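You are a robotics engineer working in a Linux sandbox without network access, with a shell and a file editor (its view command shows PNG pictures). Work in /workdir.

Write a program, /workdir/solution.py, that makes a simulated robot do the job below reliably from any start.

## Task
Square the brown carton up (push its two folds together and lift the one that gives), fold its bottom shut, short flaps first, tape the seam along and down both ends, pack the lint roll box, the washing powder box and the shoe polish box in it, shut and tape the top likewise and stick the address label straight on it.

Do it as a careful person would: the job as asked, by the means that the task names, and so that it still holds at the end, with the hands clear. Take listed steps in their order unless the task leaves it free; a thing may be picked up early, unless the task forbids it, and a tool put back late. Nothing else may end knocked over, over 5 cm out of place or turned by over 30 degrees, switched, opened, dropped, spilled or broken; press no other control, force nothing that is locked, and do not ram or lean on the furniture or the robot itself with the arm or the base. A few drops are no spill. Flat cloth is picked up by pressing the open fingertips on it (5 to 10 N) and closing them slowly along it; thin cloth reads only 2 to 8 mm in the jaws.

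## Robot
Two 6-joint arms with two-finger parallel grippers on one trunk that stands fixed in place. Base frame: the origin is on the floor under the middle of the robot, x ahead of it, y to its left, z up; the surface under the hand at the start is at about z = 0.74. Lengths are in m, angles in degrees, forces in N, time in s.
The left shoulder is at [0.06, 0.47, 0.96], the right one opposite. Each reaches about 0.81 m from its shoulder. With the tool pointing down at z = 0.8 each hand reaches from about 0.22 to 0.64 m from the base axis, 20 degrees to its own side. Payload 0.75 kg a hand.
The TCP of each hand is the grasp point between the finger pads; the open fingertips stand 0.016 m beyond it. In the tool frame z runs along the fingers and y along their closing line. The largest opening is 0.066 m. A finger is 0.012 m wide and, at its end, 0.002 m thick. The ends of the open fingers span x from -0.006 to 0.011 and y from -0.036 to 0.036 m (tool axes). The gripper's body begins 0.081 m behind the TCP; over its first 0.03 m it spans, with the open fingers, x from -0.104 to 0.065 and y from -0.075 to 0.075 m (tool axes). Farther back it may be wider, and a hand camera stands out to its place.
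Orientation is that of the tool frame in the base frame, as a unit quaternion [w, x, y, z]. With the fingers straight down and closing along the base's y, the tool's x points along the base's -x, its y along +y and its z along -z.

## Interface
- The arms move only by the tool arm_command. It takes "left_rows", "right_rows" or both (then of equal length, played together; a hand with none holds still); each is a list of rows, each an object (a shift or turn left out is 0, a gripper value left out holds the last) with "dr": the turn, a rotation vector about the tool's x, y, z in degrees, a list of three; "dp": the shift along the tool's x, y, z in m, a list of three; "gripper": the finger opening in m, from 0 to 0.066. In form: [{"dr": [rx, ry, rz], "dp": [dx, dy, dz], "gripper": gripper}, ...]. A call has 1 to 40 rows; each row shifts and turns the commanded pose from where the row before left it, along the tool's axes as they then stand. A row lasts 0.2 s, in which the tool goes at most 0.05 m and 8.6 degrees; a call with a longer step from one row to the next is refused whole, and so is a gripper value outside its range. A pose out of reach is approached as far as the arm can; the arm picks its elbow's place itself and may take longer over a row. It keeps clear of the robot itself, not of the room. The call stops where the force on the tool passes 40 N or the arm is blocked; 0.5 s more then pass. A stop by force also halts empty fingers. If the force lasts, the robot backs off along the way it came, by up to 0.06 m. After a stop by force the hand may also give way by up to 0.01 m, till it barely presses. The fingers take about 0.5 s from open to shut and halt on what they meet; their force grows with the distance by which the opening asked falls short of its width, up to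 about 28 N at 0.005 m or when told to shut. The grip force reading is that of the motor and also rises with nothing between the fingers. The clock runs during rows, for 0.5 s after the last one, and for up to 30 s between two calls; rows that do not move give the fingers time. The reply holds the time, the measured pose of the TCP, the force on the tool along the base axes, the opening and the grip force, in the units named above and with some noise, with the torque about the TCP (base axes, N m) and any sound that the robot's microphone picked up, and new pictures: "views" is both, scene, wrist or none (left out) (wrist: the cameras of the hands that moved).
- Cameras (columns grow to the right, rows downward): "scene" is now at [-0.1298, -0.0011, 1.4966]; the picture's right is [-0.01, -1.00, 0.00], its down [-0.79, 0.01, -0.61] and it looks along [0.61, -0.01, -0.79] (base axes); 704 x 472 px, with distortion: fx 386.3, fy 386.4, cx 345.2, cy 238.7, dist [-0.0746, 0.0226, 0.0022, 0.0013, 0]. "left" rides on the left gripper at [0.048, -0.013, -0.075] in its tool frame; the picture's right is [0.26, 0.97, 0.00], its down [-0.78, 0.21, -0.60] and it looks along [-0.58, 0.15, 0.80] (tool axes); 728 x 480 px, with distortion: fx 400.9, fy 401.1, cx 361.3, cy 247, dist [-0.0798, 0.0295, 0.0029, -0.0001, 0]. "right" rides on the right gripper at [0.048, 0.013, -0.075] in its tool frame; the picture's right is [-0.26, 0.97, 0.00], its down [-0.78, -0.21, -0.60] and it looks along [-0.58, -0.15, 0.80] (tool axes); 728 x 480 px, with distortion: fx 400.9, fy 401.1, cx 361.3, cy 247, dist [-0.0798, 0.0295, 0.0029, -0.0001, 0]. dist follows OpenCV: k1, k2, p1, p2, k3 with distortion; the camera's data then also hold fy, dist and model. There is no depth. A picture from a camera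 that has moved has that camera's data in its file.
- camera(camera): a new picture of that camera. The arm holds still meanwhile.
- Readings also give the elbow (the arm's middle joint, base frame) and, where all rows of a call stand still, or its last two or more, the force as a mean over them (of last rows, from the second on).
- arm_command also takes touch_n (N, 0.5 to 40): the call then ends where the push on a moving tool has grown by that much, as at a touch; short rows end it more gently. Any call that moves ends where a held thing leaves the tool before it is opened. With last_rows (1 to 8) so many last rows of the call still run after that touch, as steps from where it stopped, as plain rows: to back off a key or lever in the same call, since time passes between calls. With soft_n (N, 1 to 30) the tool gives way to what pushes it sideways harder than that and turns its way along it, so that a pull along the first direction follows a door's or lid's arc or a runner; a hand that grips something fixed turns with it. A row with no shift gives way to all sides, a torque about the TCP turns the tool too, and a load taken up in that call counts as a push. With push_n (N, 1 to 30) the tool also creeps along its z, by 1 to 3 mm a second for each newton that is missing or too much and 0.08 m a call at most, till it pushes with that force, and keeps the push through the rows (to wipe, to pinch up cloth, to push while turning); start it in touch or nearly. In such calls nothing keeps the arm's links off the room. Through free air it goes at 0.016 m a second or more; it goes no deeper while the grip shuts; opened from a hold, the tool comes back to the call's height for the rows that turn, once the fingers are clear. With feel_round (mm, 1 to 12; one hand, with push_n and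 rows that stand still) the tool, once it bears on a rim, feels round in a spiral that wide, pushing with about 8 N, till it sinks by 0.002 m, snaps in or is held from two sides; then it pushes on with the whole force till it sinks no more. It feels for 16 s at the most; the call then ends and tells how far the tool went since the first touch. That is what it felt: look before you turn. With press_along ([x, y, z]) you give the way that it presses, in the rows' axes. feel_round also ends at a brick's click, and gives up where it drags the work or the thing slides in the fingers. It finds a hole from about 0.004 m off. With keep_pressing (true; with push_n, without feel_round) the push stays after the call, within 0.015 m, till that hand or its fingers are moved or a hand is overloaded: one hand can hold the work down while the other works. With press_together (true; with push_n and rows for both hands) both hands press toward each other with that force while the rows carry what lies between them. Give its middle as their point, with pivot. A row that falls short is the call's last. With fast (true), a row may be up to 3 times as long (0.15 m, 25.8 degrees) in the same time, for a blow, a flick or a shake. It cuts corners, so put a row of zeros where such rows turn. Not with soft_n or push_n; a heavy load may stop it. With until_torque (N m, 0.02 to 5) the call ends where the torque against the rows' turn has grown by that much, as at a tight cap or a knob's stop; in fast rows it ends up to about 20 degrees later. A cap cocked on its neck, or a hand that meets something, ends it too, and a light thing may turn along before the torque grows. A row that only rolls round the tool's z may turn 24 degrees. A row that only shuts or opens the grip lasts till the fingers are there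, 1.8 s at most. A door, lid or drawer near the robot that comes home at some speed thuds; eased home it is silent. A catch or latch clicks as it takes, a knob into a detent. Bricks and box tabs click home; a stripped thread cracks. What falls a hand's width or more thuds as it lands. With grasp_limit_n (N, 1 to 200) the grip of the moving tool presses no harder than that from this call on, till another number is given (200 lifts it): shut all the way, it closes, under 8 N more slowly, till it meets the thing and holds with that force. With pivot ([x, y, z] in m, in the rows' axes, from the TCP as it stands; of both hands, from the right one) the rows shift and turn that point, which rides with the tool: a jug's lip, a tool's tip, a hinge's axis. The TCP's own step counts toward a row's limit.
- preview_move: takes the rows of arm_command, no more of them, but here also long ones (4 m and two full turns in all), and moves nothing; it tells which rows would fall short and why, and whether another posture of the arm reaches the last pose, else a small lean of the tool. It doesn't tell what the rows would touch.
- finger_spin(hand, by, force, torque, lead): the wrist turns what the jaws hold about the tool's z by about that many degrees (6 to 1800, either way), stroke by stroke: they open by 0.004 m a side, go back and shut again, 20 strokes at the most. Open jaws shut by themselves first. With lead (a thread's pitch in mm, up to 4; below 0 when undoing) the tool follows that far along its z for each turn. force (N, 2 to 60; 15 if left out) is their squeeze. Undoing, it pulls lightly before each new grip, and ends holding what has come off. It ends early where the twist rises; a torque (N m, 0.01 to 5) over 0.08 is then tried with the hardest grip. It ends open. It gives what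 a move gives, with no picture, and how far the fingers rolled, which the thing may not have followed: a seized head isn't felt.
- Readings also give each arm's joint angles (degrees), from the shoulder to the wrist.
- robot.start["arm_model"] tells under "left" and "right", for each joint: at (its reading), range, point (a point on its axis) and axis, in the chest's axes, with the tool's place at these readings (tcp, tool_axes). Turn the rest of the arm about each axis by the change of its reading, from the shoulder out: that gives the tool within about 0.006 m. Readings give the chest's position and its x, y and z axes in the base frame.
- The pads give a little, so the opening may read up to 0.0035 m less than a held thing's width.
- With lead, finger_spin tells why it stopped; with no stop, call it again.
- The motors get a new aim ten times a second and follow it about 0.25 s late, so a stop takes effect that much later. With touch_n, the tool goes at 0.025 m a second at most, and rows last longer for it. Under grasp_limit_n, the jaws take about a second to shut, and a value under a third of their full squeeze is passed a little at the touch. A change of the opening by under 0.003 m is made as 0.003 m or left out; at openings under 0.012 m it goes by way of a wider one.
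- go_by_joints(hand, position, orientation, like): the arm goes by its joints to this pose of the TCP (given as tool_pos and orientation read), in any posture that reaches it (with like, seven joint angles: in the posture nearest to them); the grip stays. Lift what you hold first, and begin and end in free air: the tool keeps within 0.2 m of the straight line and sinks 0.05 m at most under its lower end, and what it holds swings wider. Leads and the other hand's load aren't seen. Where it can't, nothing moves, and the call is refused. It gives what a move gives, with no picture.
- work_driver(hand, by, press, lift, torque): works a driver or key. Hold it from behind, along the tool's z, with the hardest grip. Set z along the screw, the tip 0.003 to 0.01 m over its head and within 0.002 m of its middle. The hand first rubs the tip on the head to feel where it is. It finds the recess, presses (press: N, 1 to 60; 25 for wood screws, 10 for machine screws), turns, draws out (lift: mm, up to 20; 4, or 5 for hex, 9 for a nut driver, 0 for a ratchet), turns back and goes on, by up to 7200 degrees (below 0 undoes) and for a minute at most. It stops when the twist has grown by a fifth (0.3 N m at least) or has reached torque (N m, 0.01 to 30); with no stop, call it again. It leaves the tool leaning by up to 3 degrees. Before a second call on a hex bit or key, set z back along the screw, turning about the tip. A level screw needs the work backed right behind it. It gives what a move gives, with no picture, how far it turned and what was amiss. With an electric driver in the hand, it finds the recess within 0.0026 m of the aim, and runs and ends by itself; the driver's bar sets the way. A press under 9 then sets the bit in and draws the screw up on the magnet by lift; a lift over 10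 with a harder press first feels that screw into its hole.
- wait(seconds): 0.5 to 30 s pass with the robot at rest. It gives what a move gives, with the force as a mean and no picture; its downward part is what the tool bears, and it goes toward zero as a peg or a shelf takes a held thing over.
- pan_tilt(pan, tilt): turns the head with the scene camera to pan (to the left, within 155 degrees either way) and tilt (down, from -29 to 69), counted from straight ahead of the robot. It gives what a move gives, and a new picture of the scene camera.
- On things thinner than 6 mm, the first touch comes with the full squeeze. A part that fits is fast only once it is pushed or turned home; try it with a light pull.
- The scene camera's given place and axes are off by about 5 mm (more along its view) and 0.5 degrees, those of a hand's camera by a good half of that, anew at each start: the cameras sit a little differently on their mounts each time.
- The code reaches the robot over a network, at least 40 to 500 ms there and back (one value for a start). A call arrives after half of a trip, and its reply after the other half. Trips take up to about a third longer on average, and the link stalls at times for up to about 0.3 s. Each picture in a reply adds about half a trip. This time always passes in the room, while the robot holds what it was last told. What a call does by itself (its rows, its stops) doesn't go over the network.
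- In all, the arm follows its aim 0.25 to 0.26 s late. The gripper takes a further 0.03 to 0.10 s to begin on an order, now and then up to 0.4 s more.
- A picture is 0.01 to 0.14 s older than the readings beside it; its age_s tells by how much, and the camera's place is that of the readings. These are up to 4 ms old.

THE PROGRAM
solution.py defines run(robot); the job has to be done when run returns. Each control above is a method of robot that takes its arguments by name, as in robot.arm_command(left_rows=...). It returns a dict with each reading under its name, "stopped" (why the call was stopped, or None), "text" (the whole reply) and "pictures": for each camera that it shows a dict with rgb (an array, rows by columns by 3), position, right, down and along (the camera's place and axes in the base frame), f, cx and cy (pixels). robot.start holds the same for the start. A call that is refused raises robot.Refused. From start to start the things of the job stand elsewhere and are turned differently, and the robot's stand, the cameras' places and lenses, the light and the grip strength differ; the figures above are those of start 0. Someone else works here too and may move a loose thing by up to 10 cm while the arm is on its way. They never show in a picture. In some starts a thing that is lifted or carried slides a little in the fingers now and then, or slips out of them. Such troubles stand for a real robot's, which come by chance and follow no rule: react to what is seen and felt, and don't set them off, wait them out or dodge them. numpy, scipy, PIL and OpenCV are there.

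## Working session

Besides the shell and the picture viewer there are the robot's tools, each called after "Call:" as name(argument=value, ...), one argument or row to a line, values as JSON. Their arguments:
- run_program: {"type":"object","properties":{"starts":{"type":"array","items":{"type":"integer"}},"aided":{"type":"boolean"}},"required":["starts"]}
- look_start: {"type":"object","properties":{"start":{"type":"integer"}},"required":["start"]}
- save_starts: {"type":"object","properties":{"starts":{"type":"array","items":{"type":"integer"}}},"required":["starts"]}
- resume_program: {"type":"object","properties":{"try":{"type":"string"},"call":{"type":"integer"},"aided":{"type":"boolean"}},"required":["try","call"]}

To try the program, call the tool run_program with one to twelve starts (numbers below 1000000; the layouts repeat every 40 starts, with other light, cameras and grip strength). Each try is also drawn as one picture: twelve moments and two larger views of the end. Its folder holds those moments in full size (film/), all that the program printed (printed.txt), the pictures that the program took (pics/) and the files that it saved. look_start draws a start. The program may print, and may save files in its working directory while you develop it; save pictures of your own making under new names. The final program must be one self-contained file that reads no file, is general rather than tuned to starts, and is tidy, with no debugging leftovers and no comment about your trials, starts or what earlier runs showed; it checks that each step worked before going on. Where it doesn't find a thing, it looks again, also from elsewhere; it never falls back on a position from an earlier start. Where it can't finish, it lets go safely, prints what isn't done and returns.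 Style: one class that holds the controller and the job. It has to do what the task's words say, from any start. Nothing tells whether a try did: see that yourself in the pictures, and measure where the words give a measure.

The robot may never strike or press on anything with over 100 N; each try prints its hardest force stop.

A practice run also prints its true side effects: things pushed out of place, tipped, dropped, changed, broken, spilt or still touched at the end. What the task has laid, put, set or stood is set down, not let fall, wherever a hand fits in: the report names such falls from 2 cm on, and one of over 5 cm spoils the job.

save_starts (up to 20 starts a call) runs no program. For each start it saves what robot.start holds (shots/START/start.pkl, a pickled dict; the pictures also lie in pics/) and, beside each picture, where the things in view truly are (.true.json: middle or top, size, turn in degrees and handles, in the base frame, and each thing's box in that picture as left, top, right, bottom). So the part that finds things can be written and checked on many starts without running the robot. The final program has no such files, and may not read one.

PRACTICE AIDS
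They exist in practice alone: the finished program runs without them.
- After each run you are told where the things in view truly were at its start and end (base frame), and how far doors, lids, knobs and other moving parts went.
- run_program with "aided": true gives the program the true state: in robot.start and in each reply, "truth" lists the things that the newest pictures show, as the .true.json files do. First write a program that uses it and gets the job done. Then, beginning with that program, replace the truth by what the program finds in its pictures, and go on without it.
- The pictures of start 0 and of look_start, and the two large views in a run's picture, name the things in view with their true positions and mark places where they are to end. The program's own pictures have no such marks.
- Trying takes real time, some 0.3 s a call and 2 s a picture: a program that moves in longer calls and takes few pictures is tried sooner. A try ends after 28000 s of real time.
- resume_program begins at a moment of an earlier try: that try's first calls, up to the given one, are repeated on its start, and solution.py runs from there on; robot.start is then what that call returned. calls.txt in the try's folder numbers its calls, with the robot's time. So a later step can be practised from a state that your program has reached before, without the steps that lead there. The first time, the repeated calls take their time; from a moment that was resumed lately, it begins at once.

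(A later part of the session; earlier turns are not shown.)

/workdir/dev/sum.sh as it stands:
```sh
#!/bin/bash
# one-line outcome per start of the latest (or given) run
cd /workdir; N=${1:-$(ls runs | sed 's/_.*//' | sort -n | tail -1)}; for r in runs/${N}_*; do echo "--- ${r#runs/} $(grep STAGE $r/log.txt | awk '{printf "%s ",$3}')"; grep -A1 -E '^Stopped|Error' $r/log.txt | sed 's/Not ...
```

Call:
run_program(
  starts=[61,67,68,43,55,56],
  aided=true,
)

```text
start 61: the program ran to its end; ended at 2064 s after 993 calls; force stops 2, the hardest at 44 N; side effects: none; picture: runs/170_start61/film.png
truly, at the start (base frame, m): brown carton middle [0.305, -0.045, 0.742], turned -90.0 degrees; lint roll box middle [0.543, -0.02, 0.763], turned 98.0 degrees; brown carton inside top [0.26, -0.045, 0.818], turned -90.0 degrees; washing powder box middle [0.513, -0.128, 0.76], turned 29.0 degrees; shoe polish box middle [0.465, -0.239, 0.758], turned 178.0 degrees; address label middle [0.45, 0.17, 0.815], turned -90.0 degrees; brown carton back top flap middle [0.394, -0.195, 0.751], turned to 0.0 degrees (shut 90.0, open 0.0); label feeder middle [0.476, 0.17, 0.777], turned -90.0 degrees; brown carton back wall middle [0.305, -0.195, 0.751], turned to 178.0 degrees (shut 90.0, open 0.0); brown carton left wall middle [0.305, -0.01, 0.748], turned to 2.0 degrees (shut 90.0, open 0.0); brown carton left top flap middle [0.39, -0.01, 0.748], turned to 0.0 degrees (shut 90.0, open 0.0); red tape gun middle [0.344, -0.453, 0.769], turned 5.0 degrees; brown carton left bottom flap middle [0.22, -0.01, 0.748], turned to 0.0 degrees (shut 90.0, open 0.0); brown carton front top flap middle [0.394, -0.045, 0.742], turned to 0.0 degrees (shut 90.0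, open 0.0); brown carton back bottom flap middle [0.216, -0.195, 0.751], turned to 0.0 degrees (shut 90.0, open 0.0); brown carton front bottom flap middle [0.216, -0.045, 0.742], turned to 0.0 degrees (shut 90.0, open 0.0)
truly, at the end (base frame, m): brown carton middle [0.452, -0.089, 0.792], turned -46.0 degrees; address label middle [0.414, -0.127, 0.845], turned -134.0 degrees; twin castor middle [0.455, 0.509, 0.784], turned -90.0 degrees; twin castor middle [0.455, 0.432, 0.784], turned -90.0 degrees; red tape gun middle [0.334, -0.453, 0.769], turned 6.0 degrees; twin castor middle [0.535, 0.508, 0.784], turned -90.0 degrees; twin castor middle [0.535, 0.432, 0.784], turned -90.0 degrees; castor block middle [0.495, 0.48, 0.753], turned -90.0 degrees; brown carton back top flap middle [0.373, -0.173, 0.843], turned to 90.2 degrees (shut 90.0, open 0.0); brown carton back wall middle [0.346, -0.199, 0.792], turned to 92.4 degrees (shut 90.0, open 0.0)
truly, parts that move: brown carton back top flap turns from 90 (shut) to 0 (open) degrees: 0 at the start, -0.8 to 90.6 on the way, 90.2 at the end; brown carton back wall turns from 90 (shut) to 0 (open) degrees: 178 at the start, 45 to 178 on the way, 92.4 at the end; brown carton left wall turns from 90 (shut) to 0 (open) degrees: 2 at the start, 2 to 135 on the way, 87.6 at the end; brown carton left top flap turns from 90 (shut) to 0 (open) degrees: 0 at the start, -13.1 to 101.5 on the way, 90 at the end; brown carton left bottom flap turns from 90 (shut) to 0 (open) degrees: 0 at the start, -12.5 to 101.7 on the way, 89.7 at the end; brown carton front top flap turns from 90 (shut) to 0 (open) degrees: 0 at the start, -89.1 to 90.4 on the way, 90.3 at the end; brown carton back bottom flap turns from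 90 (shut) to 0 (open) degrees: 0 at the start, -10.1 to 90.3 on the way, 90 at the end; brown carton front bottom flap turns from 90 (shut) to 0 (open) degrees: 0 at the start, 0 to 90.6 on the way, 90 at the end

start 67: the program ran to its end; ended at 1677 s after 861 calls; force stops 0; side effects: none; picture: runs/170_start67/film.png
truly, at the start (base frame, m): brown carton middle [0.357, -0.113, 0.742], turned -68.0 degrees; lint roll box middle [0.619, -0.052, 0.763], turned 12.0 degrees; brown carton inside top [0.315, -0.13, 0.818], turned -68.0 degrees; washing powder box middle [0.635, -0.202, 0.76], turned -115.0 degrees; shoe polish box middle [0.632, -0.381, 0.758], turned 149.0 degrees; address label middle [0.5, 0.159, 0.815], turned -65.0 degrees; brown carton left top flap middle [0.422, -0.048, 0.748], turned to 0.0 degrees (shut 90.0, open 0.0); brown carton left wall middle [0.343, -0.08, 0.748], turned to 2.0 degrees (shut 90.0, open 0.0); brown carton front top flap middle [0.439, -0.079, 0.742], turned to 0.0 degrees (shut 90.0, open 0.0); brown carton left bottom flap middle [0.265, -0.112, 0.748], turned to 0.0 degrees (shut 90.0, open 0.0); brown carton front bottom flap middle [0.274, -0.146, 0.742], turned to 0.0 degrees (shut 90.0, open 0.0); label feeder middle [0.523, 0.17, 0.777], turned -65.0 degrees; brown carton back bottom flap middle [0.331, -0.285, 0.751], turned to 0.0 degrees (shut 90.0, open 0.0); red tape gun middle [0.41, -0.471, 0.769], turned 7.0 degrees; brown carton back wall middle [0.413, -0.252, 0.751], turned to 178.0 degrees (shut 90.0, open 0.0); brown carton back top flap middle [0.495, -0.218, 0.751], turned to 0.0 degrees (shut 90.0, open 0.0)
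truly, at the end (base frame, m): address label middle [0.414, -0.124, 0.845], turned -132.0 degrees; red tape gun middle [0.403, -0.472, 0.769], turned 9.0 degrees; twin castor middle [0.555, 0.459, 0.784], turned -90.0 degrees; twin castor middle [0.555, 0.383, 0.784], turned -90.0 degrees; brown carton back top flap middle [0.369, -0.168, 0.843], turned to 90.2 degrees (shut 90.0, open 0.0); twin castor middle [0.635, 0.459, 0.784], turned -90.0 degrees; brown carton back wall middle [0.343, -0.195, 0.792], turned to 91.2 degrees (shut 90.0, open 0.0); castor block middle [0.595, 0.43, 0.753], turned -90.0 degrees; twin castor middle [0.635, 0.383, 0.784], turned -90.0 degrees
truly, parts that move: brown carton left top flap turns from 90 (shut) to 0 (open) degrees: 0 at the start, -13.7 to 101.4 on the way, 89.9 at the end; brown carton left wall turns from 90 (shut) to 0 (open) degrees: 2 at the start, 2 to 135 on the way, 88.8 at the end; brown carton front top flap turns from 90 (shut) to 0 (open) degrees: 0 at the start, -87.7 to 90.3 on the way, 90.3 at the end; brown carton left bottom flap turns from 90 (shut) to 0 (open) degrees: 0 at the start, -12.6 to 105.4 on the way, 89.7 at the end; brown carton front bottom flap turns from 90 (shut) to 0 (open) degrees: 0 at the start, -0.6 to 91 on the way, 90 at the end; brown carton back bottom flap turns from 90 (shut) to 0 (open) degrees: 0 at the start, -23.3 to 90.3 on the way, 90 at the end; brown carton back wall turns from 90 (shut) to 0 (open) degrees: 178 at the start, 45 to 178 on the way, 91.2 at the end; brown carton back top flap turns from 90 (shut) to 0 (open) degrees: 0 at the start, -1.5 to 90.6 on the way, 90.2 at the end

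start 68: the program ran to its end; ended at 1750 s after 849 calls; force stops 1, the hardest at 52 N; side effects: none; picture: runs/170_start68/film.png
truly, at the start (base frame, m): brown carton middle [0.32, -0.044, 0.742], turned -104.0 degrees; lint roll box middle [0.55, 0.141, 0.763], turned 13.0 degrees; brown carton inside top [0.277, -0.033, 0.818], turned -104.0 degrees; washing powder box middle [0.56, -0.057, 0.76], turned -170.0 degrees; shoe polish box middle [0.528, -0.167, 0.758], turned 32.0 degrees; address label middle [0.462, 0.298, 0.815], turned -89.0 degrees; brown carton back wall middle [0.282, -0.189, 0.751], turned to 178.0 degrees (shut 90.0, open 0.0); brown carton back top flap middle [0.368, -0.211, 0.751], turned to 0.0 degrees (shut 90.0, open 0.0); brown carton front top flap middle [0.406, -0.066, 0.742], turned to 0.0 degrees (shut 90.0, open 0.0); brown carton left wall middle [0.329, -0.01, 0.748], turned to 2.0 degrees (shut 90.0, open 0.0); brown carton left top flap middle [0.411, -0.031, 0.748], turned to 0.0 degrees (shut 90.0, open 0.0); brown carton back bottom flap middle [0.196, -0.167, 0.751], turned to 0.0 degrees (shut 90.0, open 0.0); brown carton front bottom flap middle [0.234, -0.022, 0.742], turned to 0.0 degrees (shut 90.0, open 0.0); brown carton left bottom flap middle [0.246, 0.011, 0.748], turned to 0.0 degrees (shut 90.0, open 0.0); red tape gun middle [0.389, -0.363, 0.769], turned 6.0 degrees; label feeder middle [0.488, 0.299, 0.777], turned -89.0 degrees
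truly, at the end (base frame, m): brown carton middle [0.443, -0.054, 0.792], turned -44.0 degrees; address label middle [0.462, 0.298, 0.815], turned -89.0 degrees; twin castor middle [0.455, 0.533, 0.784], turned -90.0 degrees; twin castor middle [0.455, 0.609, 0.784], turned -90.0 degrees; twin castor middle [0.535, 0.533, 0.784], turned -90.0 degrees; twin castor middle [0.535, 0.609, 0.784], turned -90.0 degrees; red tape gun middle [0.37, -0.361, 0.769], turned 3.0 degrees; castor block middle [0.495, 0.58, 0.753], turned -90.0 degrees; label feeder middle [0.488, 0.299, 0.777], turned -89.0 degrees
truly, parts that move: brown carton back wall turns from 90 (shut) to 0 (open) degrees: 178 at the start, 45 to 178 on the way, 90.5 at the end; brown carton back top flap turns from 90 (shut) to 0 (open) degrees: 0 at the start, -1.6 to 90.3 on the way, 90.3 at the end; brown carton front top flap turns from 90 (shut) to 0 (open) degrees: 0 at the start, -83.7 to 90.3 on the way, 90.3 at the end; brown carton left wall turns from 90 (shut) to 0 (open) degrees: 2 at the start, 2 to 135 on the way, 89.5 at the end; brown carton left top flap turns from 90 (shut) to 0 (open) degrees: 0 at the start, -13.5 to 93.9 on the way, 90 at the end; brown carton back bottom flap turns from 90 (shut) to 0 (open) degrees: 0 at the start, -22.6 to 90.3 on the way, 90.1 at the end; brown carton front bottom flap turns from 90 (shut) to 0 (open) degrees: 0 at the start, -1.7 to 90.6 on the way, 90.1 at the end; brown carton left bottom flap turns from 90 (shut) to 0 (open) degrees: 0 at the start, -12.8 to 95.1 on the way, 89.7 at the end

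start 43: the program ran to its end; ended at 1732 s after 919 calls; force stops 0; side effects: none; picture: runs/170_start43/film.png
truly, at the start (base frame, m): lint roll box middle [0.509, 0.027, 0.763], turned 143.0 degrees; brown carton inside top [0.264, -0.055, 0.818], turned -75.0 degrees; washing powder box middle [0.566, -0.114, 0.76], turned -126.0 degrees; shoe polish box middle [0.567, -0.242, 0.758], turned 14.0 degrees; address label middle [0.412, 0.196, 0.815], turned -81.0 degrees; brown carton back wall middle [0.346, -0.188, 0.751], turned to 178.0 degrees (shut 90.0, open 0.0); brown carton left top flap middle [0.38, 0.013, 0.748], turned to 0.0 degrees (shut 90.0, open 0.0); brown carton back bottom flap middle [0.26, -0.211, 0.751], turned to 0.0 degrees (shut 90.0, open 0.0); label feeder middle [0.438, 0.2, 0.777], turned -81.0 degrees; brown carton back top flap middle [0.432, -0.165, 0.751], turned to 0.0 degrees (shut 90.0, open 0.0); brown carton left wall middle [0.298, -0.01, 0.748], turned to 2.0 degrees (shut 90.0, open 0.0); brown carton front top flap middle [0.393, -0.02, 0.742], turned to 0.0 degrees (shut 90.0, open 0.0); brown carton front bottom flap middle [0.221, -0.067, 0.742], turned to 0.0 degrees (shut 90.0, open 0.0); brown carton left bottom flap middle [0.216, -0.032, 0.748], turned to 0.0 degrees (shut 90.0, open 0.0); red tape gun middle [0.4, -0.445, 0.769], turned 20.0 degrees
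truly, at the end (base frame, m): brown carton middle [0.448, -0.09, 0.792], turned -47.0 degrees; address label middle [0.411, -0.126, 0.845], turned -135.0 degrees; red tape gun middle [0.385, -0.452, 0.769], turned 19.0 degrees; twin castor middle [0.505, 0.508, 0.784], turned -90.0 degrees; twin castor middle [0.505, 0.432, 0.784], turned -90.0 degrees; twin castor middle [0.585, 0.508, 0.784], turned -90.0 degrees; twin castor middle [0.585, 0.432, 0.784], turned -90.0 degrees; castor block middle [0.545, 0.48, 0.753], turned -90.0 degrees; brown carton back top flap middle [0.366, -0.171, 0.843], turned to 90.2 degrees (shut 90.0, open 0.0); brown carton back wall middle [0.338, -0.198, 0.792], turned to 91.3 degrees (shut 90.0, open 0.0)
truly, parts that move: brown carton back wall turns from 90 (shut) to 0 (open) degrees: 178 at the start, 45 to 178 on the way, 91.3 at the end; brown carton left top flap turns from 90 (shut) to 0 (open) degrees: 0 at the start, -13.7 to 97.3 on the way, 89.9 at the end; brown carton back bottom flap turns from 90 (shut) to 0 (open) degrees: 0 at the start, -24.2 to 90.3 on the way, 90 at the end; brown carton back top flap turns from 90 (shut) to 0 (open) degrees: 0 at the start, -1 to 90.7 on the way, 90.2 at the end; brown carton left wall turns from 90 (shut) to 0 (open) degrees: 2 at the start, 2 to 135 on the way, 88.7 at the end; brown carton front top flap turns from 90 (shut) to 0 (open) degrees: 0 at the start, -89.5 to 90.3 on the way, 90.3 at the end; brown carton front bottom flap turns from 90 (shut) to 0 (open) degrees: 0 at the start, 0 to 90.8 on the way, 90 at the end; brown carton left bottom flap turns from 90 (shut) to 0 (open) degrees: 0 at the start, -13.3 to 100.6 on the way, 89.7 at the end

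start 55: the program ran to its end; ended at 788 s after 377 calls; force stops 1, the hardest at 40 N; side effects: none; picture: runs/170_start55/film.png
truly, at the start (base frame, m): brown carton middle [0.355, -0.095, 0.742], turned -90.0 degrees; lint roll box middle [0.576, -0.011, 0.763], turned -45.0 degrees; brown carton inside top [0.31, -0.095, 0.818], turned -90.0 degrees; washing powder box middle [0.545, -0.139, 0.76], turned -5.0 degrees; shoe polish box middle [0.574, -0.276, 0.758], turned -167.0 degrees; address label middle [0.5, 0.12, 0.815], turned -90.0 degrees; brown carton back top flap middle [0.444, -0.245, 0.751], turned to 0.0 degrees (shut 90.0, open 0.0); brown carton back wall middle [0.355, -0.245, 0.751], turned to 178.0 degrees (shut 90.0, open 0.0); brown carton left wall middle [0.355, -0.06, 0.748], turned to 2.0 degrees (shut 90.0, open 0.0); label feeder middle [0.526, 0.12, 0.777], turned -90.0 degrees; brown carton left bottom flap middle [0.27, -0.06, 0.748], turned to 0.0 degrees (shut 90.0, open 0.0); brown carton back bottom flap middle [0.266, -0.245, 0.751], turned to 0.0 degrees (shut 90.0, open 0.0); brown carton left top flap middle [0.44, -0.06, 0.748], turned to 0.0 degrees (shut 90.0, open 0.0); brown carton front bottom flap middle [0.266, -0.095, 0.742], turned to 0.0 degrees (shut 90.0, open 0.0); brown carton front top flap middle [0.444, -0.095, 0.742], turned to 0.0 degrees (shut 90.0, open 0.0); red tape gun middle [0.394, -0.503, 0.769], turned 5.0 degrees
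truly, at the end (base frame, m): brown carton middle [0.334, -0.194, 0.866], turned -45.0 degrees; lint roll box middle [0.528, -0.082, 0.763], turned -46.0 degrees; brown carton inside top [0.388, -0.139, 0.911], turned -45.0 degrees; washing powder box middle [0.614, -0.126, 0.76], turned -68.0 degrees; shoe polish box middle [0.585, -0.269, 0.758], turned 140.0 degrees; address label middle [0.5, 0.12, 0.815], turned -90.0 degrees; red tape gun middle [0.387, -0.507, 0.769], turned 5.0 degrees; twin castor middle [0.505, 0.458, 0.784], turned -90.0 degrees; twin castor middle [0.505, 0.382, 0.784], turned -90.0 degrees; brown carton front bottom flap middle [0.361, -0.167, 0.917], turned to 90.3 degrees (shut 90.0, open 0.0); twin castor middle [0.585, 0.458, 0.784], turned -90.0 degrees; castor block middle [0.545, 0.43, 0.753], turned -90.0 degrees; twin castor middle [0.585, 0.382, 0.784], turned -90.0 degrees; brown carton back bottom flap middle [0.417, -0.113, 0.917], turned to 90.3 degrees (shut 90.0, open 0.0)
truly, parts that move: brown carton back top flap turns from 90 (shut) to 0 (open) degrees: 0 at the start, -1.5 to 4.6 on the way, 1.7 at the end; brown carton back wall turns from 90 (shut) to 0 (open) degrees: 178 at the start, 45 to 178 on the way, 90.9 at the end; brown carton left wall turns from 90 (shut) to 0 (open) degrees: 2 at the start, 2 to 135 on the way, 89.1 at the end; brown carton left bottom flap turns from 90 (shut) to 0 (open) degrees: 0 at the start, -14.5 to 97.6 on the way, 90 at the end; brown carton back bottom flap turns from 90 (shut) to 0 (open) degrees: 0 at the start, -24 to 90.3 on the way, 90.3 at the end; brown carton left top flap turns from 90 (shut) to 0 (open) degrees: 0 at the start, 0 to 0 on the way, 0 at the end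; brown carton front bottom flap turns from 90 (shut) to 0 (open) degrees: 0 at the start, -1.9 to 90.3 on the way, 90.3 at the end; brown carton front top flap turns from 90 (shut) to 0 (open) degrees: 0 at the start, -3.5 to 3.3 on the way, 0.1 at the end

start 56: the program ran to its end; ended at 1687 s after 824 calls; force stops 0; side effects: none; picture: runs/170_start56/film.png
truly, at the start (base frame, m): brown carton middle [0.422, -0.163, 0.742], turned -119.0 degrees; lint roll box middle [0.396, 0.068, 0.763], turned 12.0 degrees; brown carton inside top [0.383, -0.141, 0.818], turned -119.0 degrees; washing powder box middle [0.61, -0.082, 0.76], turned -16.0 degrees; shoe polish box middle [0.65, -0.186, 0.758], turned 116.0 degrees; address label middle [0.593, 0.14, 0.815], turned -94.0 degrees; red tape gun middle [0.458, -0.445, 0.769], turned 5.0 degrees; brown carton back top flap middle [0.427, -0.337, 0.751], turned to 0.0 degrees (shut 90.0, open 0.0); brown carton back wall middle [0.349, -0.294, 0.751], turned to 178.0 degrees (shut 90.0, open 0.0); brown carton front top flap middle [0.5, -0.206, 0.742], turned to 0.0 degrees (shut 90.0, open 0.0); brown carton left top flap middle [0.514, -0.173, 0.748], turned to 0.0 degrees (shut 90.0, open 0.0); brown carton back bottom flap middle [0.272, -0.25, 0.751], turned to 0.0 degrees (shut 90.0, open 0.0); brown carton left wall middle [0.439, -0.132, 0.748], turned to 2.0 degrees (shut 90.0, open 0.0); brown carton left bottom flap middle [0.365, -0.091, 0.748], turned to 0.0 degrees (shut 90.0, open 0.0); brown carton front bottom flap middle [0.345, -0.119, 0.742], turned to 0.0 degrees (shut 90.0, open 0.0); label feeder middle [0.619, 0.138, 0.777], turned -94.0 degrees
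truly, at the end (base frame, m): brown carton middle [0.452, -0.082, 0.792], turned -44.0 degrees; address label middle [0.418, -0.123, 0.845], turned -133.0 degrees; red tape gun middle [0.448, -0.442, 0.769], turned 7.0 degrees; twin castor middle [0.555, 0.509, 0.784], turned -90.0 degrees; twin castor middle [0.555, 0.433, 0.784], turned -90.0 degrees; twin castor middle [0.635, 0.509, 0.784], turned -90.0 degrees; castor block middle [0.595, 0.48, 0.753], turned -90.0 degrees; twin castor middle [0.635, 0.433, 0.784], turned -90.0 degrees; brown carton back top flap middle [0.372, -0.166, 0.843], turned to 90.2 degrees (shut 90.0, open 0.0); brown carton back wall middle [0.346, -0.193, 0.792], turned to 90.4 degrees (shut 90.0, open 0.0)
truly, parts that move: brown carton back top flap turns from 90 (shut) to 0 (open) degrees: 0 at the start, -1.5 to 90.5 on the way, 90.2 at the end; brown carton back wall turns from 90 (shut) to 0 (open) degrees: 178 at the start, 45 to 178 on the way, 90.4 at the end; brown carton front top flap turns from 90 (shut) to 0 (open) degrees: 0 at the start, -80.1 to 90.3 on the way, 90.3 at the end; brown carton left top flap turns from 90 (shut) to 0 (open) degrees: 0 at the start, -13.6 to 100.5 on the way, 89.9 at the end; brown carton back bottom flap turns from 90 (shut) to 0 (open) degrees: 0 at the start, -8 to 90.3 on the way, 90 at the end; brown carton left wall turns from 90 (shut) to 0 (open) degrees: 2 at the start, 2 to 135 on the way, 89.6 at the end; brown carton left bottom flap turns from 90 (shut) to 0 (open) degrees: 0 at the start, -13 to 106 on the way, 89.8 at the end; brown carton front bottom flap turns from 90 (shut) to 0 (open) degrees: 0 at the start, -1.7 to 90.7 on the way, 90.1 at the end
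```

```bash
cd /workdir; dev/sum.sh; grep -E "^gives|^found tube" runs/170*/log.txt | cut -c15-16,25-100
```

```text
--- 170_start43 86 169 183 271 344 443 687 779 860 917 
tape [1. 1. 1. 1.]
GUN DROPPED ['heard: snap, rip', 'heard: snap', 'heard: thud']
tape [1. 1. 1. 1.]
--- 170_start55 86 184 199 285 354 
Stopped: the boxes can't be cleared away. 
clear < fetch_boxes < turn_over < work
tape [1. 1. 1. 1.]
== mark 373 FAILED t=775
--- 170_start56 86 171 185 274 340 393 613 702 764 822 
tape [1. 1. 1. 1.]
tape [1. 1. 1. 1.]
--- 170_start61 86 237 252 347 418 505 775 865 930 990 
tape [1. 1. 1. 1.]
tape [1. 1. 1. 1.]
--- 170_start67 86 148 162 254 320 372 644 738 803 859 
tape [1. 1. 1. 1.]
tape [1. 1. 1. 1.]
--- 170_start68 86 187 201 296 369 511 706 799 
Stopped: the roller doesn't get onto the carton. 
tape_far_end < lay_tape < tape < work
tape [1. 1. 1. 1.]
tape_far_end < lay_tape < tape < work
== mark 834 FAILED t=1711
43:gives 0.011615431097814544
43:found tube [ 0.345 -0.047 94.919 19.203] 0.3023982506127068
43:found tube [ 0.351 -0.128 95.302 78.274] 0.32660371905022373
55:gives 0.012667777622782761
55:found tube [ 0.342 -0.105 91.814 13.935] 0.3054886621075033
55:found tube [ 0.337 -0.183 93.355 78.849] 0.33269140271004255
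56:gives 0.012593786028764875
56:found tube [ 0.336  0.003 95.133 24.142] 0.2740573182731611
56:found tube [ 0.342 -0.077 94.348 80.588] 0.3295709782347772
61:gives -0.003909244183832983
61:found tube [ 0.344 -0.059 91.493  1.67 ] 0.2603388330808665
61:gives 0.011936466883755104
61:found tube [ 0.35  -0.062 90.884 20.024] 0.3005716749545163
61:found tube [ 0.348 -0.137 91.389 77.062] 0.3061482893651331
67:gives 0.011834481728101087
67:found tube [  0.357  -0.055 101.686  18.192] 0.29248978513583324
67:found tube [  0.367  -0.134 102.625  78.235] 0.3247094816186985
68:gives 0.014290086242923106
68:found tube [ 0.328  0.03  96.998 19.468] 0.25948356755260454
68:found tube [ 0.338 -0.054 95.997 79.625] 0.33000668289690727
```

```bash
cd /workdir; sed -n '/STAGE8/,$p' runs/170_start68/log.txt | cut -c1-190; echo; sed -n '/STAGE5/,$p' runs/170_start55/log.txt | cut -c1-250; echo; grep -h "stopped" runs/170_start{61,68,55}/log.txt | cut -c1-260; sed -n '/GUN DROPPED/,/STAGE9/p' runs/170_start43/log.txt | cut -c1-190
```

```text
== mark 799 STAGE8 t=1641
least swing 31
refine gun [ 0.374 -0.359  4.611] [ 0.005 -0.008  0.479] 0.2920200420340799
pinch 0.0225
== mark 817 raised t=1672
stayed [  0.385  -0.108 136.263  -1.259  90.     90.     90.     90.   ] 0.4289547198971845
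#820 T KB=90 KT=90 carton:[0.445, -0.06, 0.792] y-45 t90 fB=90 fT=90 lB=90 lT=90 lw=90 rB=90 rT=96
gun [33.119  0.058  0.494 -0.016 -0.003] 0.47569884182452915
#823 T gun sw 31.9 play -0.4 grip [-0.003 -0.002 -0.007] roller s,t,z [-0.159 -0.011  0.045] lean 15 C [ 0.391 -0.114] -45.0 90 w0.0217 N24 F2.2,-5.2 e [-3 -1 -2]
== mark 823 ready t=1683
#826 r [ 0.555 -0.252  0.982] e[-2  1  1] F[-1 -5 -5] w0.023 q[ 10  25  76  40  67 -41] heard: rip
lead -0.002678366712549963 -0.0018015140323557333
#827 r [ 0.555 -0.252  1.02 ] e[ 0 -1  6] F[ 3 -2 -8] w0.023 q[ 10  24  70  38  73 -36] heard: rip
lead 0.0052214441835276406 -0.003390433261363096
lead 0.02360850365150239 -0.000977493483525188
#829 r [ 0.527 -0.225  1.036] e[-1 -1 10] F[9 2 1] w0.022 q[ 16  18  75  32  68 -32] heard: rip
lead -0.0008535226999873394 -0.010238461149693762
lead -0.0009077096335512166 -0.010916099526980388
lead -0.0029661131280883215 -0.011316444313351354
Stopped: the roller doesn't get onto the carton. Not done: tape the top, stick the label on
tape_far_end < lay_tape < tape < work
== mark 834 FAILED t=1711
#835 r [ 0.541 -0.272  1.163] e[-2  0  2] F[-7  0 -9] w0.022 q[  9  16  57  36  82 -27] heard: snap
#844 l [ 0.346 -0.065  0.845] e[-2 -4  7] F[ 0  1 -1] w0.066 q[ 67  39  76 -23  40  43] left hand out of reach, approached as far as the arm can: row 1 (row 1: the arm can't take that pose f

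== mark 354 STAGE5 t=734
refine lint roll box [ 0.604 -0.041 21.434] [  0.031  -0.022 -21.209] 0.24703939664549648
Stopped: the boxes can't be cleared away. Not done: turn it over, pack the boxes, fold the top, tape the top, stick the label on
clear < fetch_boxes < turn_over < work
== mark 373 FAILED t=775

#129 l [0.303 0.03  0.754] e[ 21 -11  -6] F[ 1 -2  1] w0.000 q[61 42 84  0 49  0] r [ 0.317 -0.28   0.754] e[40 -9 -6] F[2 1 3] w0.000 q[ 36  18 131   0  26  -2] stopped in row 3 (right hand): the force on the tool passed its limit at 41 N (the readings are fr
#146 l [0.259 0.013 0.754] e[65  7 -6] F[-1 -1  3] w0.000 q[66 42 84  1 50 -2] r [ 0.349 -0.281  0.755] e[ 7 -8 -7] F[0 0 8] w0.000 q[ 33  21 126   0  28  -1] stopped in row 5 (right hand): the force on the tool passed its limit at 44 N (the readings are from 
#118 l [0.325 0.041 0.755] e[-1 68 -7] F[-3  4  1] w0.000 q[58 41 85  0 48 -1] r [ 0.265 -0.26   0.748] e[91 60  0] F[-8 -7 24] w0.002 q[ 46  17 136   0  24  -1] stopped in row 5 (right hand): the force on the tool passed its limit at 52 N (the readings are fr
#157 l [0.336 0.009 0.742] e[-2  0  1] F[1 0 2] w0.000 q[57 47 78  7 48 53] r [ 0.343 -0.276  0.876] e[ -2 -46 -44] F[2 0 2] w0.032 q[ 31   4 119   6  53  27] stopped in row 16 (left hand): the force on the tool passed its limit at 40 N (the readings are from 
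GUN DROPPED ['heard: snap, rip', 'heard: snap', 'heard: thud']
== mark 826 DROPPED t=1536
fallen ((array([ 0.34 , -0.34 ,  2.721]), 180), np.float64(0.3136418831174177)) ((array([ 0.326, -0.323,  2.325]), 90), np.float64(0.31143862587459376)) ((array([ 0.327, -0.324,  2.364]), 90
#832 T KB=90 KT=90 carton:[0.448, -0.09, 0.792] y-47 t90 fB=90 fT=90 gun:[0.334, -0.338, 0.767] y4 t176 lB=90 lT=90 lw=89 rB=90 rT=98
pinch 0.022
== mark 840 raised t=1570
fallen ((array([ 0.387, -0.452, 18.18 ]), 0), np.float64(0.46770828499935885)) ((array([ 0.387, -0.453, 18.292]), 0), np.float64(0.46675370480696493)) ((array([ 0.39 , -0.465, 26.924]), 90),
#851 T KB=90 KT=90 carton:[0.448, -0.09, 0.792] y-47 t90 fB=90 fT=90 gun:[0.385, -0.452, 0.769] y19 t0 lB=90 lT=90 lw=89 rB=90 rT=98
carton [  0.395  -0.145 133.288   0.762  90.     90.     90.     90.   ] 0.43182305477368865
#855 T KB=90 KT=90 carton:[0.448, -0.09, 0.792] y-47 t90 fB=90 fT=90 lB=90 lT=90 lw=89 rB=90 rT=98
tape [1. 1. 1. 1.]
== mark 860 STAGE9 t=1608
```

```bash
cd /workdir && wc -l src/*.py dev/final.py && cat dev/build.sh dev/full.sh dev/sum.sh dev/p.sh dev/ed.py dev/x.sh
```

```text
   364 src/a_head.py
   196 src/b_see.py
   134 src/c_things.py
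   307 src/d_ctrl.py
   106 src/e_look.py
   176 src/f_boxes.py
   208 src/g_square.py
   193 src/h_flaps.py
   268 src/i_tape.py
   236 src/j_pack.py
    97 src/k_label.py
    51 src/l_job.py
  2319 dev/final.py
  4655 total
#!/bin/bash
cd /workdir; cat src/[a-z]_*.py > dev/job.py
python - <<'P'
import re
H=r'(log|self\.(peek|peek_gun|mark|say|gun_truth|check|skip|stage|trace_back))\('
o=[re.sub(r'; '+H+'.*','',l) for l in open('/workdir/dev/job.py') if not re.match(r'\s*'+H,l)]
open('/workdir/dev/final.py','w').write(''.join(o)); compile(''.join(o),'final','exec')
P
#!/bin/bash
cd /workdir; dev/build.sh; cat > solution.py <<P
import sys; sys.path.insert(0,'/workdir/dev')
from har import *
def f(d):
    ${2:-pass}
    d.work()
def run(robot): go(robot,f,${1:-None})
P
#!/bin/bash
# one-line outcome per start of the latest (or given) run
cd /workdir; N=${1:-$(ls runs | sed 's/_.*//' | sort -n | tail -1)}; for r in runs/${N}_*; do echo "--- ${r#runs/} $(grep STAGE $r/log.txt | awk '{printf "%s ",$3}')"; grep -A1 -E '^Stopped|Error' $r/log.txt | sed 's/Not done.*//' | cut -c1-200; grep -E '^tape|thud|stop by|blocked|FAILED' $r/log.txt | sed -E 's/ [lr] \[.*\]//' | cut -c1-120; done
#!/bin/bash
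# packing log
cd /workdir; sed -n '/STAGE6\|^resumed/,/STAGE7/p' runs/$1/log.txt | grep -E "box|^packed|^above|^filled|Stopped|stopped" | sed -E 's/ (KB|fB|lB|rB|lw|fT|lT|rT|KT)=-?[0-9]+//g; s/ t90//' | cut -c1-170
def sub(p,*pairs):
    import glob
    p=glob.glob('/workdir/src/'+p+'*')[0] if '/' not in p else '/workdir/'+p; s=open(p).read()
    for a,b in zip(pairs[::2],pairs[1::2]):
        assert a in s,(p,a); s=s.replace(a,b)
    open(p,'w').write(s)
def method(name,text):
    """replace a def (top level or method) by text"""
    import glob,re
    for p in glob.glob('/workdir/src/*.py'):
        s=open(p).read(); m=re.search(r'^( *)def '+name+r'\(',s,re.M)
        if not m or len(m.group(1))>4: continue
        e=re.search(r'\n\n+(?= {0,%d}\S)'%len(m.group(1)),s[m.start():]); end=m.start()+e.start()+1 if e else len(s)
        open(p,'w').write(s[:m.start()]+text.strip('\n')+'\n'+s[end:] if text else s[:m.start()].rstrip('\n')+'\n'+s[end:]); return
    raise KeyError(name)
#!/bin/bash
# x.sh "('RUN',call)" < body : experiment wrapper
cd /workdir; dev/build.sh; { echo "import sys; sys.path.insert(0,'/workdir/dev')"; echo "from har import *"; echo "def f(d):"; sed 's/^/    /'; echo "def run(robot): go(robot,f,$1)"; } > solution.py
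```

```bash
cd /workdir && cat src/i_tape.py
```

```text
    # Taping

    def gun_path(self, place, swing, slip=0.0, spin=180):
        """Waypoints that take the lying gun by its handle and raise it about its nose, till it has that swing in the jaws."""
        nose, last = vec(*place[:2], TABLE) + turn(Z, place[2]) @ vec(NOSE, GRIP[1], 0), (105 - swing) / 1.5

        def raised(share, side, yaw, slew):
            axes = turn(Z, place[2] + slew * share)
            return at(nose + axes @ turn(Y, last * share) @ vec(GRIP[0] + slip - NOSE, 0, GRIP[2] + 0.029), axes @ turn(Z, yaw)
                      @ turn(X, side * (1 - share)) @ turn(Y, 15 - 0.5 * last * share) @ DOWN @ turn(Z, spin), NONE)

        arcs = [[raised(share, *(way * vec(*choice))) for share in np.linspace(0, 1, 5)]
                for choice in ((0, 0, 0), (0, 0, 12), (3, 2, 14), (6, 3, 16)) for way in (1, -1)]
        back = -0.04 * heading(place[2])
        return self.easiest("right", [[shifted(arc[0], 0.08 * Z), *arc, shifted(arc[-1], 0.12 * Z + back)] for arc in arcs], 0.3)

    def hold_gun(self, pose):
        self.gun = vec(*pose)
        origin, axes = gun_in_hand(self.gun)
        self.held["right"], self.payload["right"] = placed(GUN_SPHERES, (origin, axes)), (4.0, origin + axes @ vec(0.02, -0.01, 0))

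    def dangling(self, pitch):
        """The waypoint at which the gun hangs beside the carton, in line with the seam."""
        return at(vec(0.47, -0.37, 1.12), sloping(heading(self.carton[2] - 90), pitch), NONE)

    def measure_gun(self):
        """Finds how the gun sits in the jaws; false if it isn't there."""
        place, axes, _ = self.pose("right")

        def model(p):
            origin, turned = gun_in_hand(p)
            return gun_shape(place + axes @ origin, axes @ turned)

        views = [self.look(head=(-15, 45)), self.look("left")]
        views[1]["arms"][0] = self.spheres("left", self.joints("left"), OPEN + 0.02)
        pose, quality = max((fit(views, model, (self.gun[0] + swing, 0, 0, self.gun[3], 0), (5, 3, 3, 0.008, 0.003), "gun")
                             for swing in (0, -8, 8)), key=lambda found: found[1])
        log("gun", pose, quality); self.gun_truth()
        if quality > 0.2:
            self.hold_gun(pose)
        return quality > 0.2

    def raise_gun(self, path, swing):
        """Takes the gun up along a path; false if it doesn't come."""
        if not self.trace("right", [self.aim["right"], *path], self.aim_joints["right"]):
            self.approach("right", path)
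        self.go("right", shifted(path[1], 0.04 * Z))
        self.settle("right")
        self.pinch("right", path[1:2], 15)
        self.hold_gun((swing + 3, 0, 0, *SLIP)); self.peek_gun()
        if not self.go("right", *path[2:-1], step=0.015, hold=1):
            self.lay_gun(path[1::-1])
            return False
        self.set_grip("right", 0); self.peek_gun()
        self.go("right", path[-1])
        self.forget("gun"); self.mark("raised")
        return True

    def lay_gun(self, path):
        self.go("right", *path[:-1], step=0.012, hold=1); self.peek('red tape gun')
        self.gun = None
        self.let_go("right", 0.055, 0.09 * Z)

    def take_gun(self):
        """Picks the gun up and brings it to the far end of the seam."""
        self.plan_swing()
        for _ in range(5):
            with contextlib.suppress(GunDropped):
                self.approach("right", self.gun_path(self.things["gun"], self.least_swing), 0.055)
                if self.refine("gun", "right", "scene") and self.raise_gun(self.gun_path(self.things["gun"], self.least_swing), self.least_swing):
                    self.approach("right", [self.dangling(90), self.dangling(55)])
                    self.carton_stayed(0.03)
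                    self.go("right", self.dangling(55), self.rolling(-0.16, 0.035, 15), hold=2)
                    if self.measure_gun():
                        return
                    self.put_gun_back()
            self.restore_gun()
        raise Failed("the tape gun can't be picked up")

    def topple_gun(self, place, lie):
        """Tips the gun from its edge onto a side."""
        origin, axes = lying_gun(place, lie)
        along, handle = heading(place[2]), origin + axes @ GRIP
        for way in (-np.sign(lie), np.sign(lie)):
            edge = vec(*place[:2], TABLE) + 0.024 * way * heading(place[2] - 90)
            arc = [at(edge + tip @ (handle - edge), tip @ turn(Z, wrap(place[2], 180)) @ DOWN, NONE)
                   for tip in (turn(along, way * angle) for angle in (0, 15, 30, 48))]
            if self.workable("right", [shifted(arc[0], 0.1 * Z), *arc], 0, opening=0.03, ignore=["gun"], fingers=False):
                self.approach("right", [shifted(arc[0], 0.1 * Z), *arc], OPEN)
                self.pinch("right", arc[:1], 15)
                self.go("right", *arc[1:], step=0.006, hold=1)
                return self.let_go("right", away=0.1 * Z)
        raise Failed("the fallen tape gun is out of reach")

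    def bring_gun_home(self, place, lie):
        """Raises the gun till it hangs straight from the hand, and lays it down in its own place with its hub up."""
        place = place + (lie > 0) * 2 * GRIP[1] * heading(place[2] - 90)
        for spin in (180, 0):
            up, down = self.gun_path(place, 0, -0.025, spin), self.gun_path(self.gun_home, 0, SLIP[0] - 0.025, spin + lie)[::-1]
            if self.workable("right", up, 0, opening=0.055, ignore=["gun"], fingers=False) and self.trace("right", down):
                self.approach("right", up, 0.055)
                if self.raise_gun(up, 0):
                    self.approach("right", down)
                    self.lay_gun(down)
                return
        raise Failed("the fallen tape gun is out of reach")

    def restore_gun(self):
        """Sees to it that the gun lies in its own place with its hub up."""
        for _ in range(6):
            self.let_go("right", 0.055, 0.03 * Z)
            self.rest("right")
            self.forget("gun")
            place, lie = self.find_fallen_gun()
            if lie == 0 and np.all(np.abs(place - self.gun_home) < (0.022, 0.022, 12)):
                return self.note("gun", place)
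            self.obstacles["gun"] = bounds(gun_model(lie)(place)[0], place[2])
            with contextlib.suppress(GunDropped):
                (self.topple_gun if lie % 180 else self.bring_gun_home)(place, lie)
        raise Failed("the tape gun doesn't get back to its place")

    def plan_swing(self):
        """The less the gun is swung in the jaws, the firmer they hold it: finds the least that lets the arm reach the whole seam."""
        for self.least_swing in range(28, 50, 3):
            self.gun = vec(self.least_swing, 0, 0, *SLIP)
            if any(self.ease("right", path) > 0.4 for path in self.trace("right", [self.rolling(*stage) for stage in SEAM])):
                break
        self.gun = None; log("least swing", self.least_swing)

    def put_gun_back(self):
        path = self.gun_path(self.gun_home, self.gun[0], self.gun[3])[::-1]
        self.go("right", self.dangling(55), self.dangling(90))
        self.approach("right", path)
        self.lay_gun(path)
        self.note("gun", self.gun_home)

    def rolling(self, s, z, lean, push=0.0, press=0.0):
        """The waypoint with the roller's axis at s along the seam and z over it, and the gun leaning back.

        A push along the seam turns the gun a little in the jaws. In the air and at the near end it is canted to spare the arm."""
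        middle, along, _ = self.rim()
        pose = self.gun + vec(0, np.interp(lean, (0, 20), (1, 0)) - 1.3 * push, 0, 0, 0)
        cant = max(0, self.least_swing - pose[0] + np.interp(lean, (-50, -33), (7, 0)) + np.interp(z, (0.015, 0.035), (0, 12)))
        origin, axes = gun_in_hand(pose)
        upright = frame(heading(self.carton[2] + 90), x=along * sin(lean) - Z * cos(lean))
        return at(middle + s * along + z * Z, upright @ turn(Y, cant) @ axes.T, origin + axes @ ROLLER, push * along - press * Z)

    def roll(self, *stages):
        """Runs the roller through stages; true if tape was heard to come off the roll."""
        self.heard.clear()
        self.go("right", *(self.rolling(*stage) for stage in stages), step=0.008, angle=3, hold=1)
        self.peek_gun()
        return "rip" in "".join(self.heard)

    def roller_lead(self):
        """How far the roller has run ahead of its aim, as it does when it loses what it bears on."""
        origin, axes = gun_in_hand(self.gun)
        roller = origin + axes @ ROLLER
        lead = self.point("right", roller) - self.aim["right"][0] - self.aim["right"][1] @ roller
        log("lead", lead @ self.rim()[1], lead[2])
        return lead

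    def steadying(self):
        """Waypoints on which the left hand holds the carton down beside the seam."""
        middle, along, right = self.rim()
        hold = at(middle + 0.04 * along - 0.055 * right, sloping(heading(self.carton[2] + 124), 42), vec(0.011, 0, 0.016), -19 * Z)
        return [shifted(hold, 0.04 * Z), shifted(hold, NONE), hold]

    def tape_far_end(self):
        """Sticks the tape's end to the far wall and rolls it up over the edge."""
        wall, along = -LONG - ROLLER_RADIUS, self.rim()[1]
        self.roll((-0.16, TAIL, 18))
        self.settle("right")
        for push in (4.8, 5.4, 6.6):
            self.roll((wall - 0.005, TAIL, 18), (wall, TAIL, 18, push))
            wall += np.clip(self.roller_lead() @ along, -0.008, 0.008)
            if self.roll((wall, TAIL, 18, push), (wall, -0.016, 18, push), (wall, -0.009, 18, 3.6)):
                break
        else:
            raise Failed("the tape doesn't take on the far end")
        on_wall = self.roller_lead()
        for z in (0.006, 0.012, 0.018, 0.024):
            self.roll((wall, z, 18, 3.2))
            if (self.roller_lead() - on_wall) @ along > 0.013:
                break
        for s, rise in ((-0.088, 0.01), (-0.08, 0.016), (-0.072, 0.024)):
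            self.roll((s - 0.006, z + rise, 18), (s, ON_TOP, 18, 0.5, 1), (s, ON_TOP, 18, 0.5, 8))
            lead = self.roller_lead()
            if min(lead @ along, lead[2]) > -0.01:
                return
            self.roll((wall, z + rise, 18))
        raise Failed("the roller doesn't get onto the carton")

    def tape_near_end(self):
        """Rolls the tape over the near edge and down the wall, and tips the gun so that its blade cuts it."""
        wall, sink = LONG + ROLLER_RADIUS, np.clip(self.roller_lead()[2], -0.012, 0.006)
        below, tail = sink - 0.018, sink + TAIL
        for s in wall + np.arange(-3, 4) * 0.008:
            self.roll((s, ON_TOP + sink, -45, 0, 6))
            if self.roller_lead()[2] < -0.007:
                break
        lean = next((lean for lean in (-67, -65, -63, -61) if any(self.room("right", path, ignore=["carton"]).min() > 0.01 for path in self.trace(
            "right", [self.rolling(s + 0.018, below, lean), self.rolling(wall, tail, lean, -4.8)]))), -59)
        self.roll((s + 0.018, sink - 0.006, -50), (s + 0.018, below, lean))
        self.settle("right", but=[self.rim()[1]], rounds=2)
        self.roll((wall, below, lean, -4.8))
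        self.roll((wall, tail, lean, -4.8))
        self.roll((wall + 0.05, tail + 0.006, -32))
        self.go("right", *(self.rolling(*stage) for stage in ((wall + 0.05, 0.04, -32), (0, 0.07, 0), (-0.17, 0.04, 5))))

    def lay_tape(self):
        """Lays one strip up the far end, along the seam and down the near end."""
        self.tape_far_end()
        self.roll((-0.035, ON_TOP, 18, 0.5, 8.5)); self.mark("half")
        self.lift_off("left", 0.04)
        path = self.steadying()
        self.approach("left", path, 0)
        self.go("left", *path[1:], step=0.008)
        self.roll((0, ON_TOP, 4, 0.5, 8.5), (0.04, ON_TOP, -13, 0.5, 8), (0.065, ON_TOP, -26, 0.5, 7.5)); self.mark("edge")
        self.tape_near_end()
        self.lift_off("left")

    def tape_share(self, view, first, last, offsets):
        """The share of a line along the seam or down an end where tape shows, against the bare card on both sides."""
        right = self.rim()[2]

        def tint(offset):
            return sample(view["colour"], project(view, np.linspace(first, last, 20) + offset * right))[:, :2].sum(1)

        return np.mean(np.max([tint(offset) for offset in offsets], 0) - np.median([tint(-0.058), tint(0.058)]) > 0.18)

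    def taped(self):
        """Whether the flaps stay shut and tape shows all along the seam and down both ends."""
        self.rest(*HANDS)
        view, fits = self.look(), []
        for angle in (90, 50):
            self.carton[6:] = angle
            fits.append(self.fit_carton(view, search=not fits or fits[0][1] < 0.25))
        self.carton = best_fit(fits, -1)
        self.find_carton()
        if self.carton[6] < 90:
            return False
        (middle, along, _), near, out = self.rim(), self.look(), heading(self.carton[2] + 165)
        self.approach("right", [at(middle - LONG * along + 0.1 * out + 0.01 * Z, frame(-0.2 * out - Z, x=out))], OPEN)
        shares = [self.tape_share(near, middle - 0.104 * along, middle + 0.104 * along, [offset]) for offset in (-0.005, 0.005)]
        shares += [self.tape_share(view, edge - 0.008 * Z, edge - 0.036 * Z, (-0.015, 0, 0.015))
                   for view, edge in ((near, middle + LONG * along), (self.look("right"), middle - LONG * along))]
        log("tape", np.array(shares))
        return min(shares) > 0.85

    def tape(self):
        for attempt in range(3):
            if attempt:
                if np.any(np.abs(self.carton[:3] - self.shutting_place()) > (0.025, 0.025, 6)):
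                    self.lift_across(self.shutting_place())
                    self.find_carton()
                self.hold_shut()
            self.take_gun(); self.mark("ready")
            try:
                self.lay_tape()
                self.put_gun_back()
            except GunDropped:
                self.lift_off("left", 0.04)
            self.restore_gun()
            if self.taped():
                return
        raise Failed("the tape doesn't cover the seam and both ends")
```

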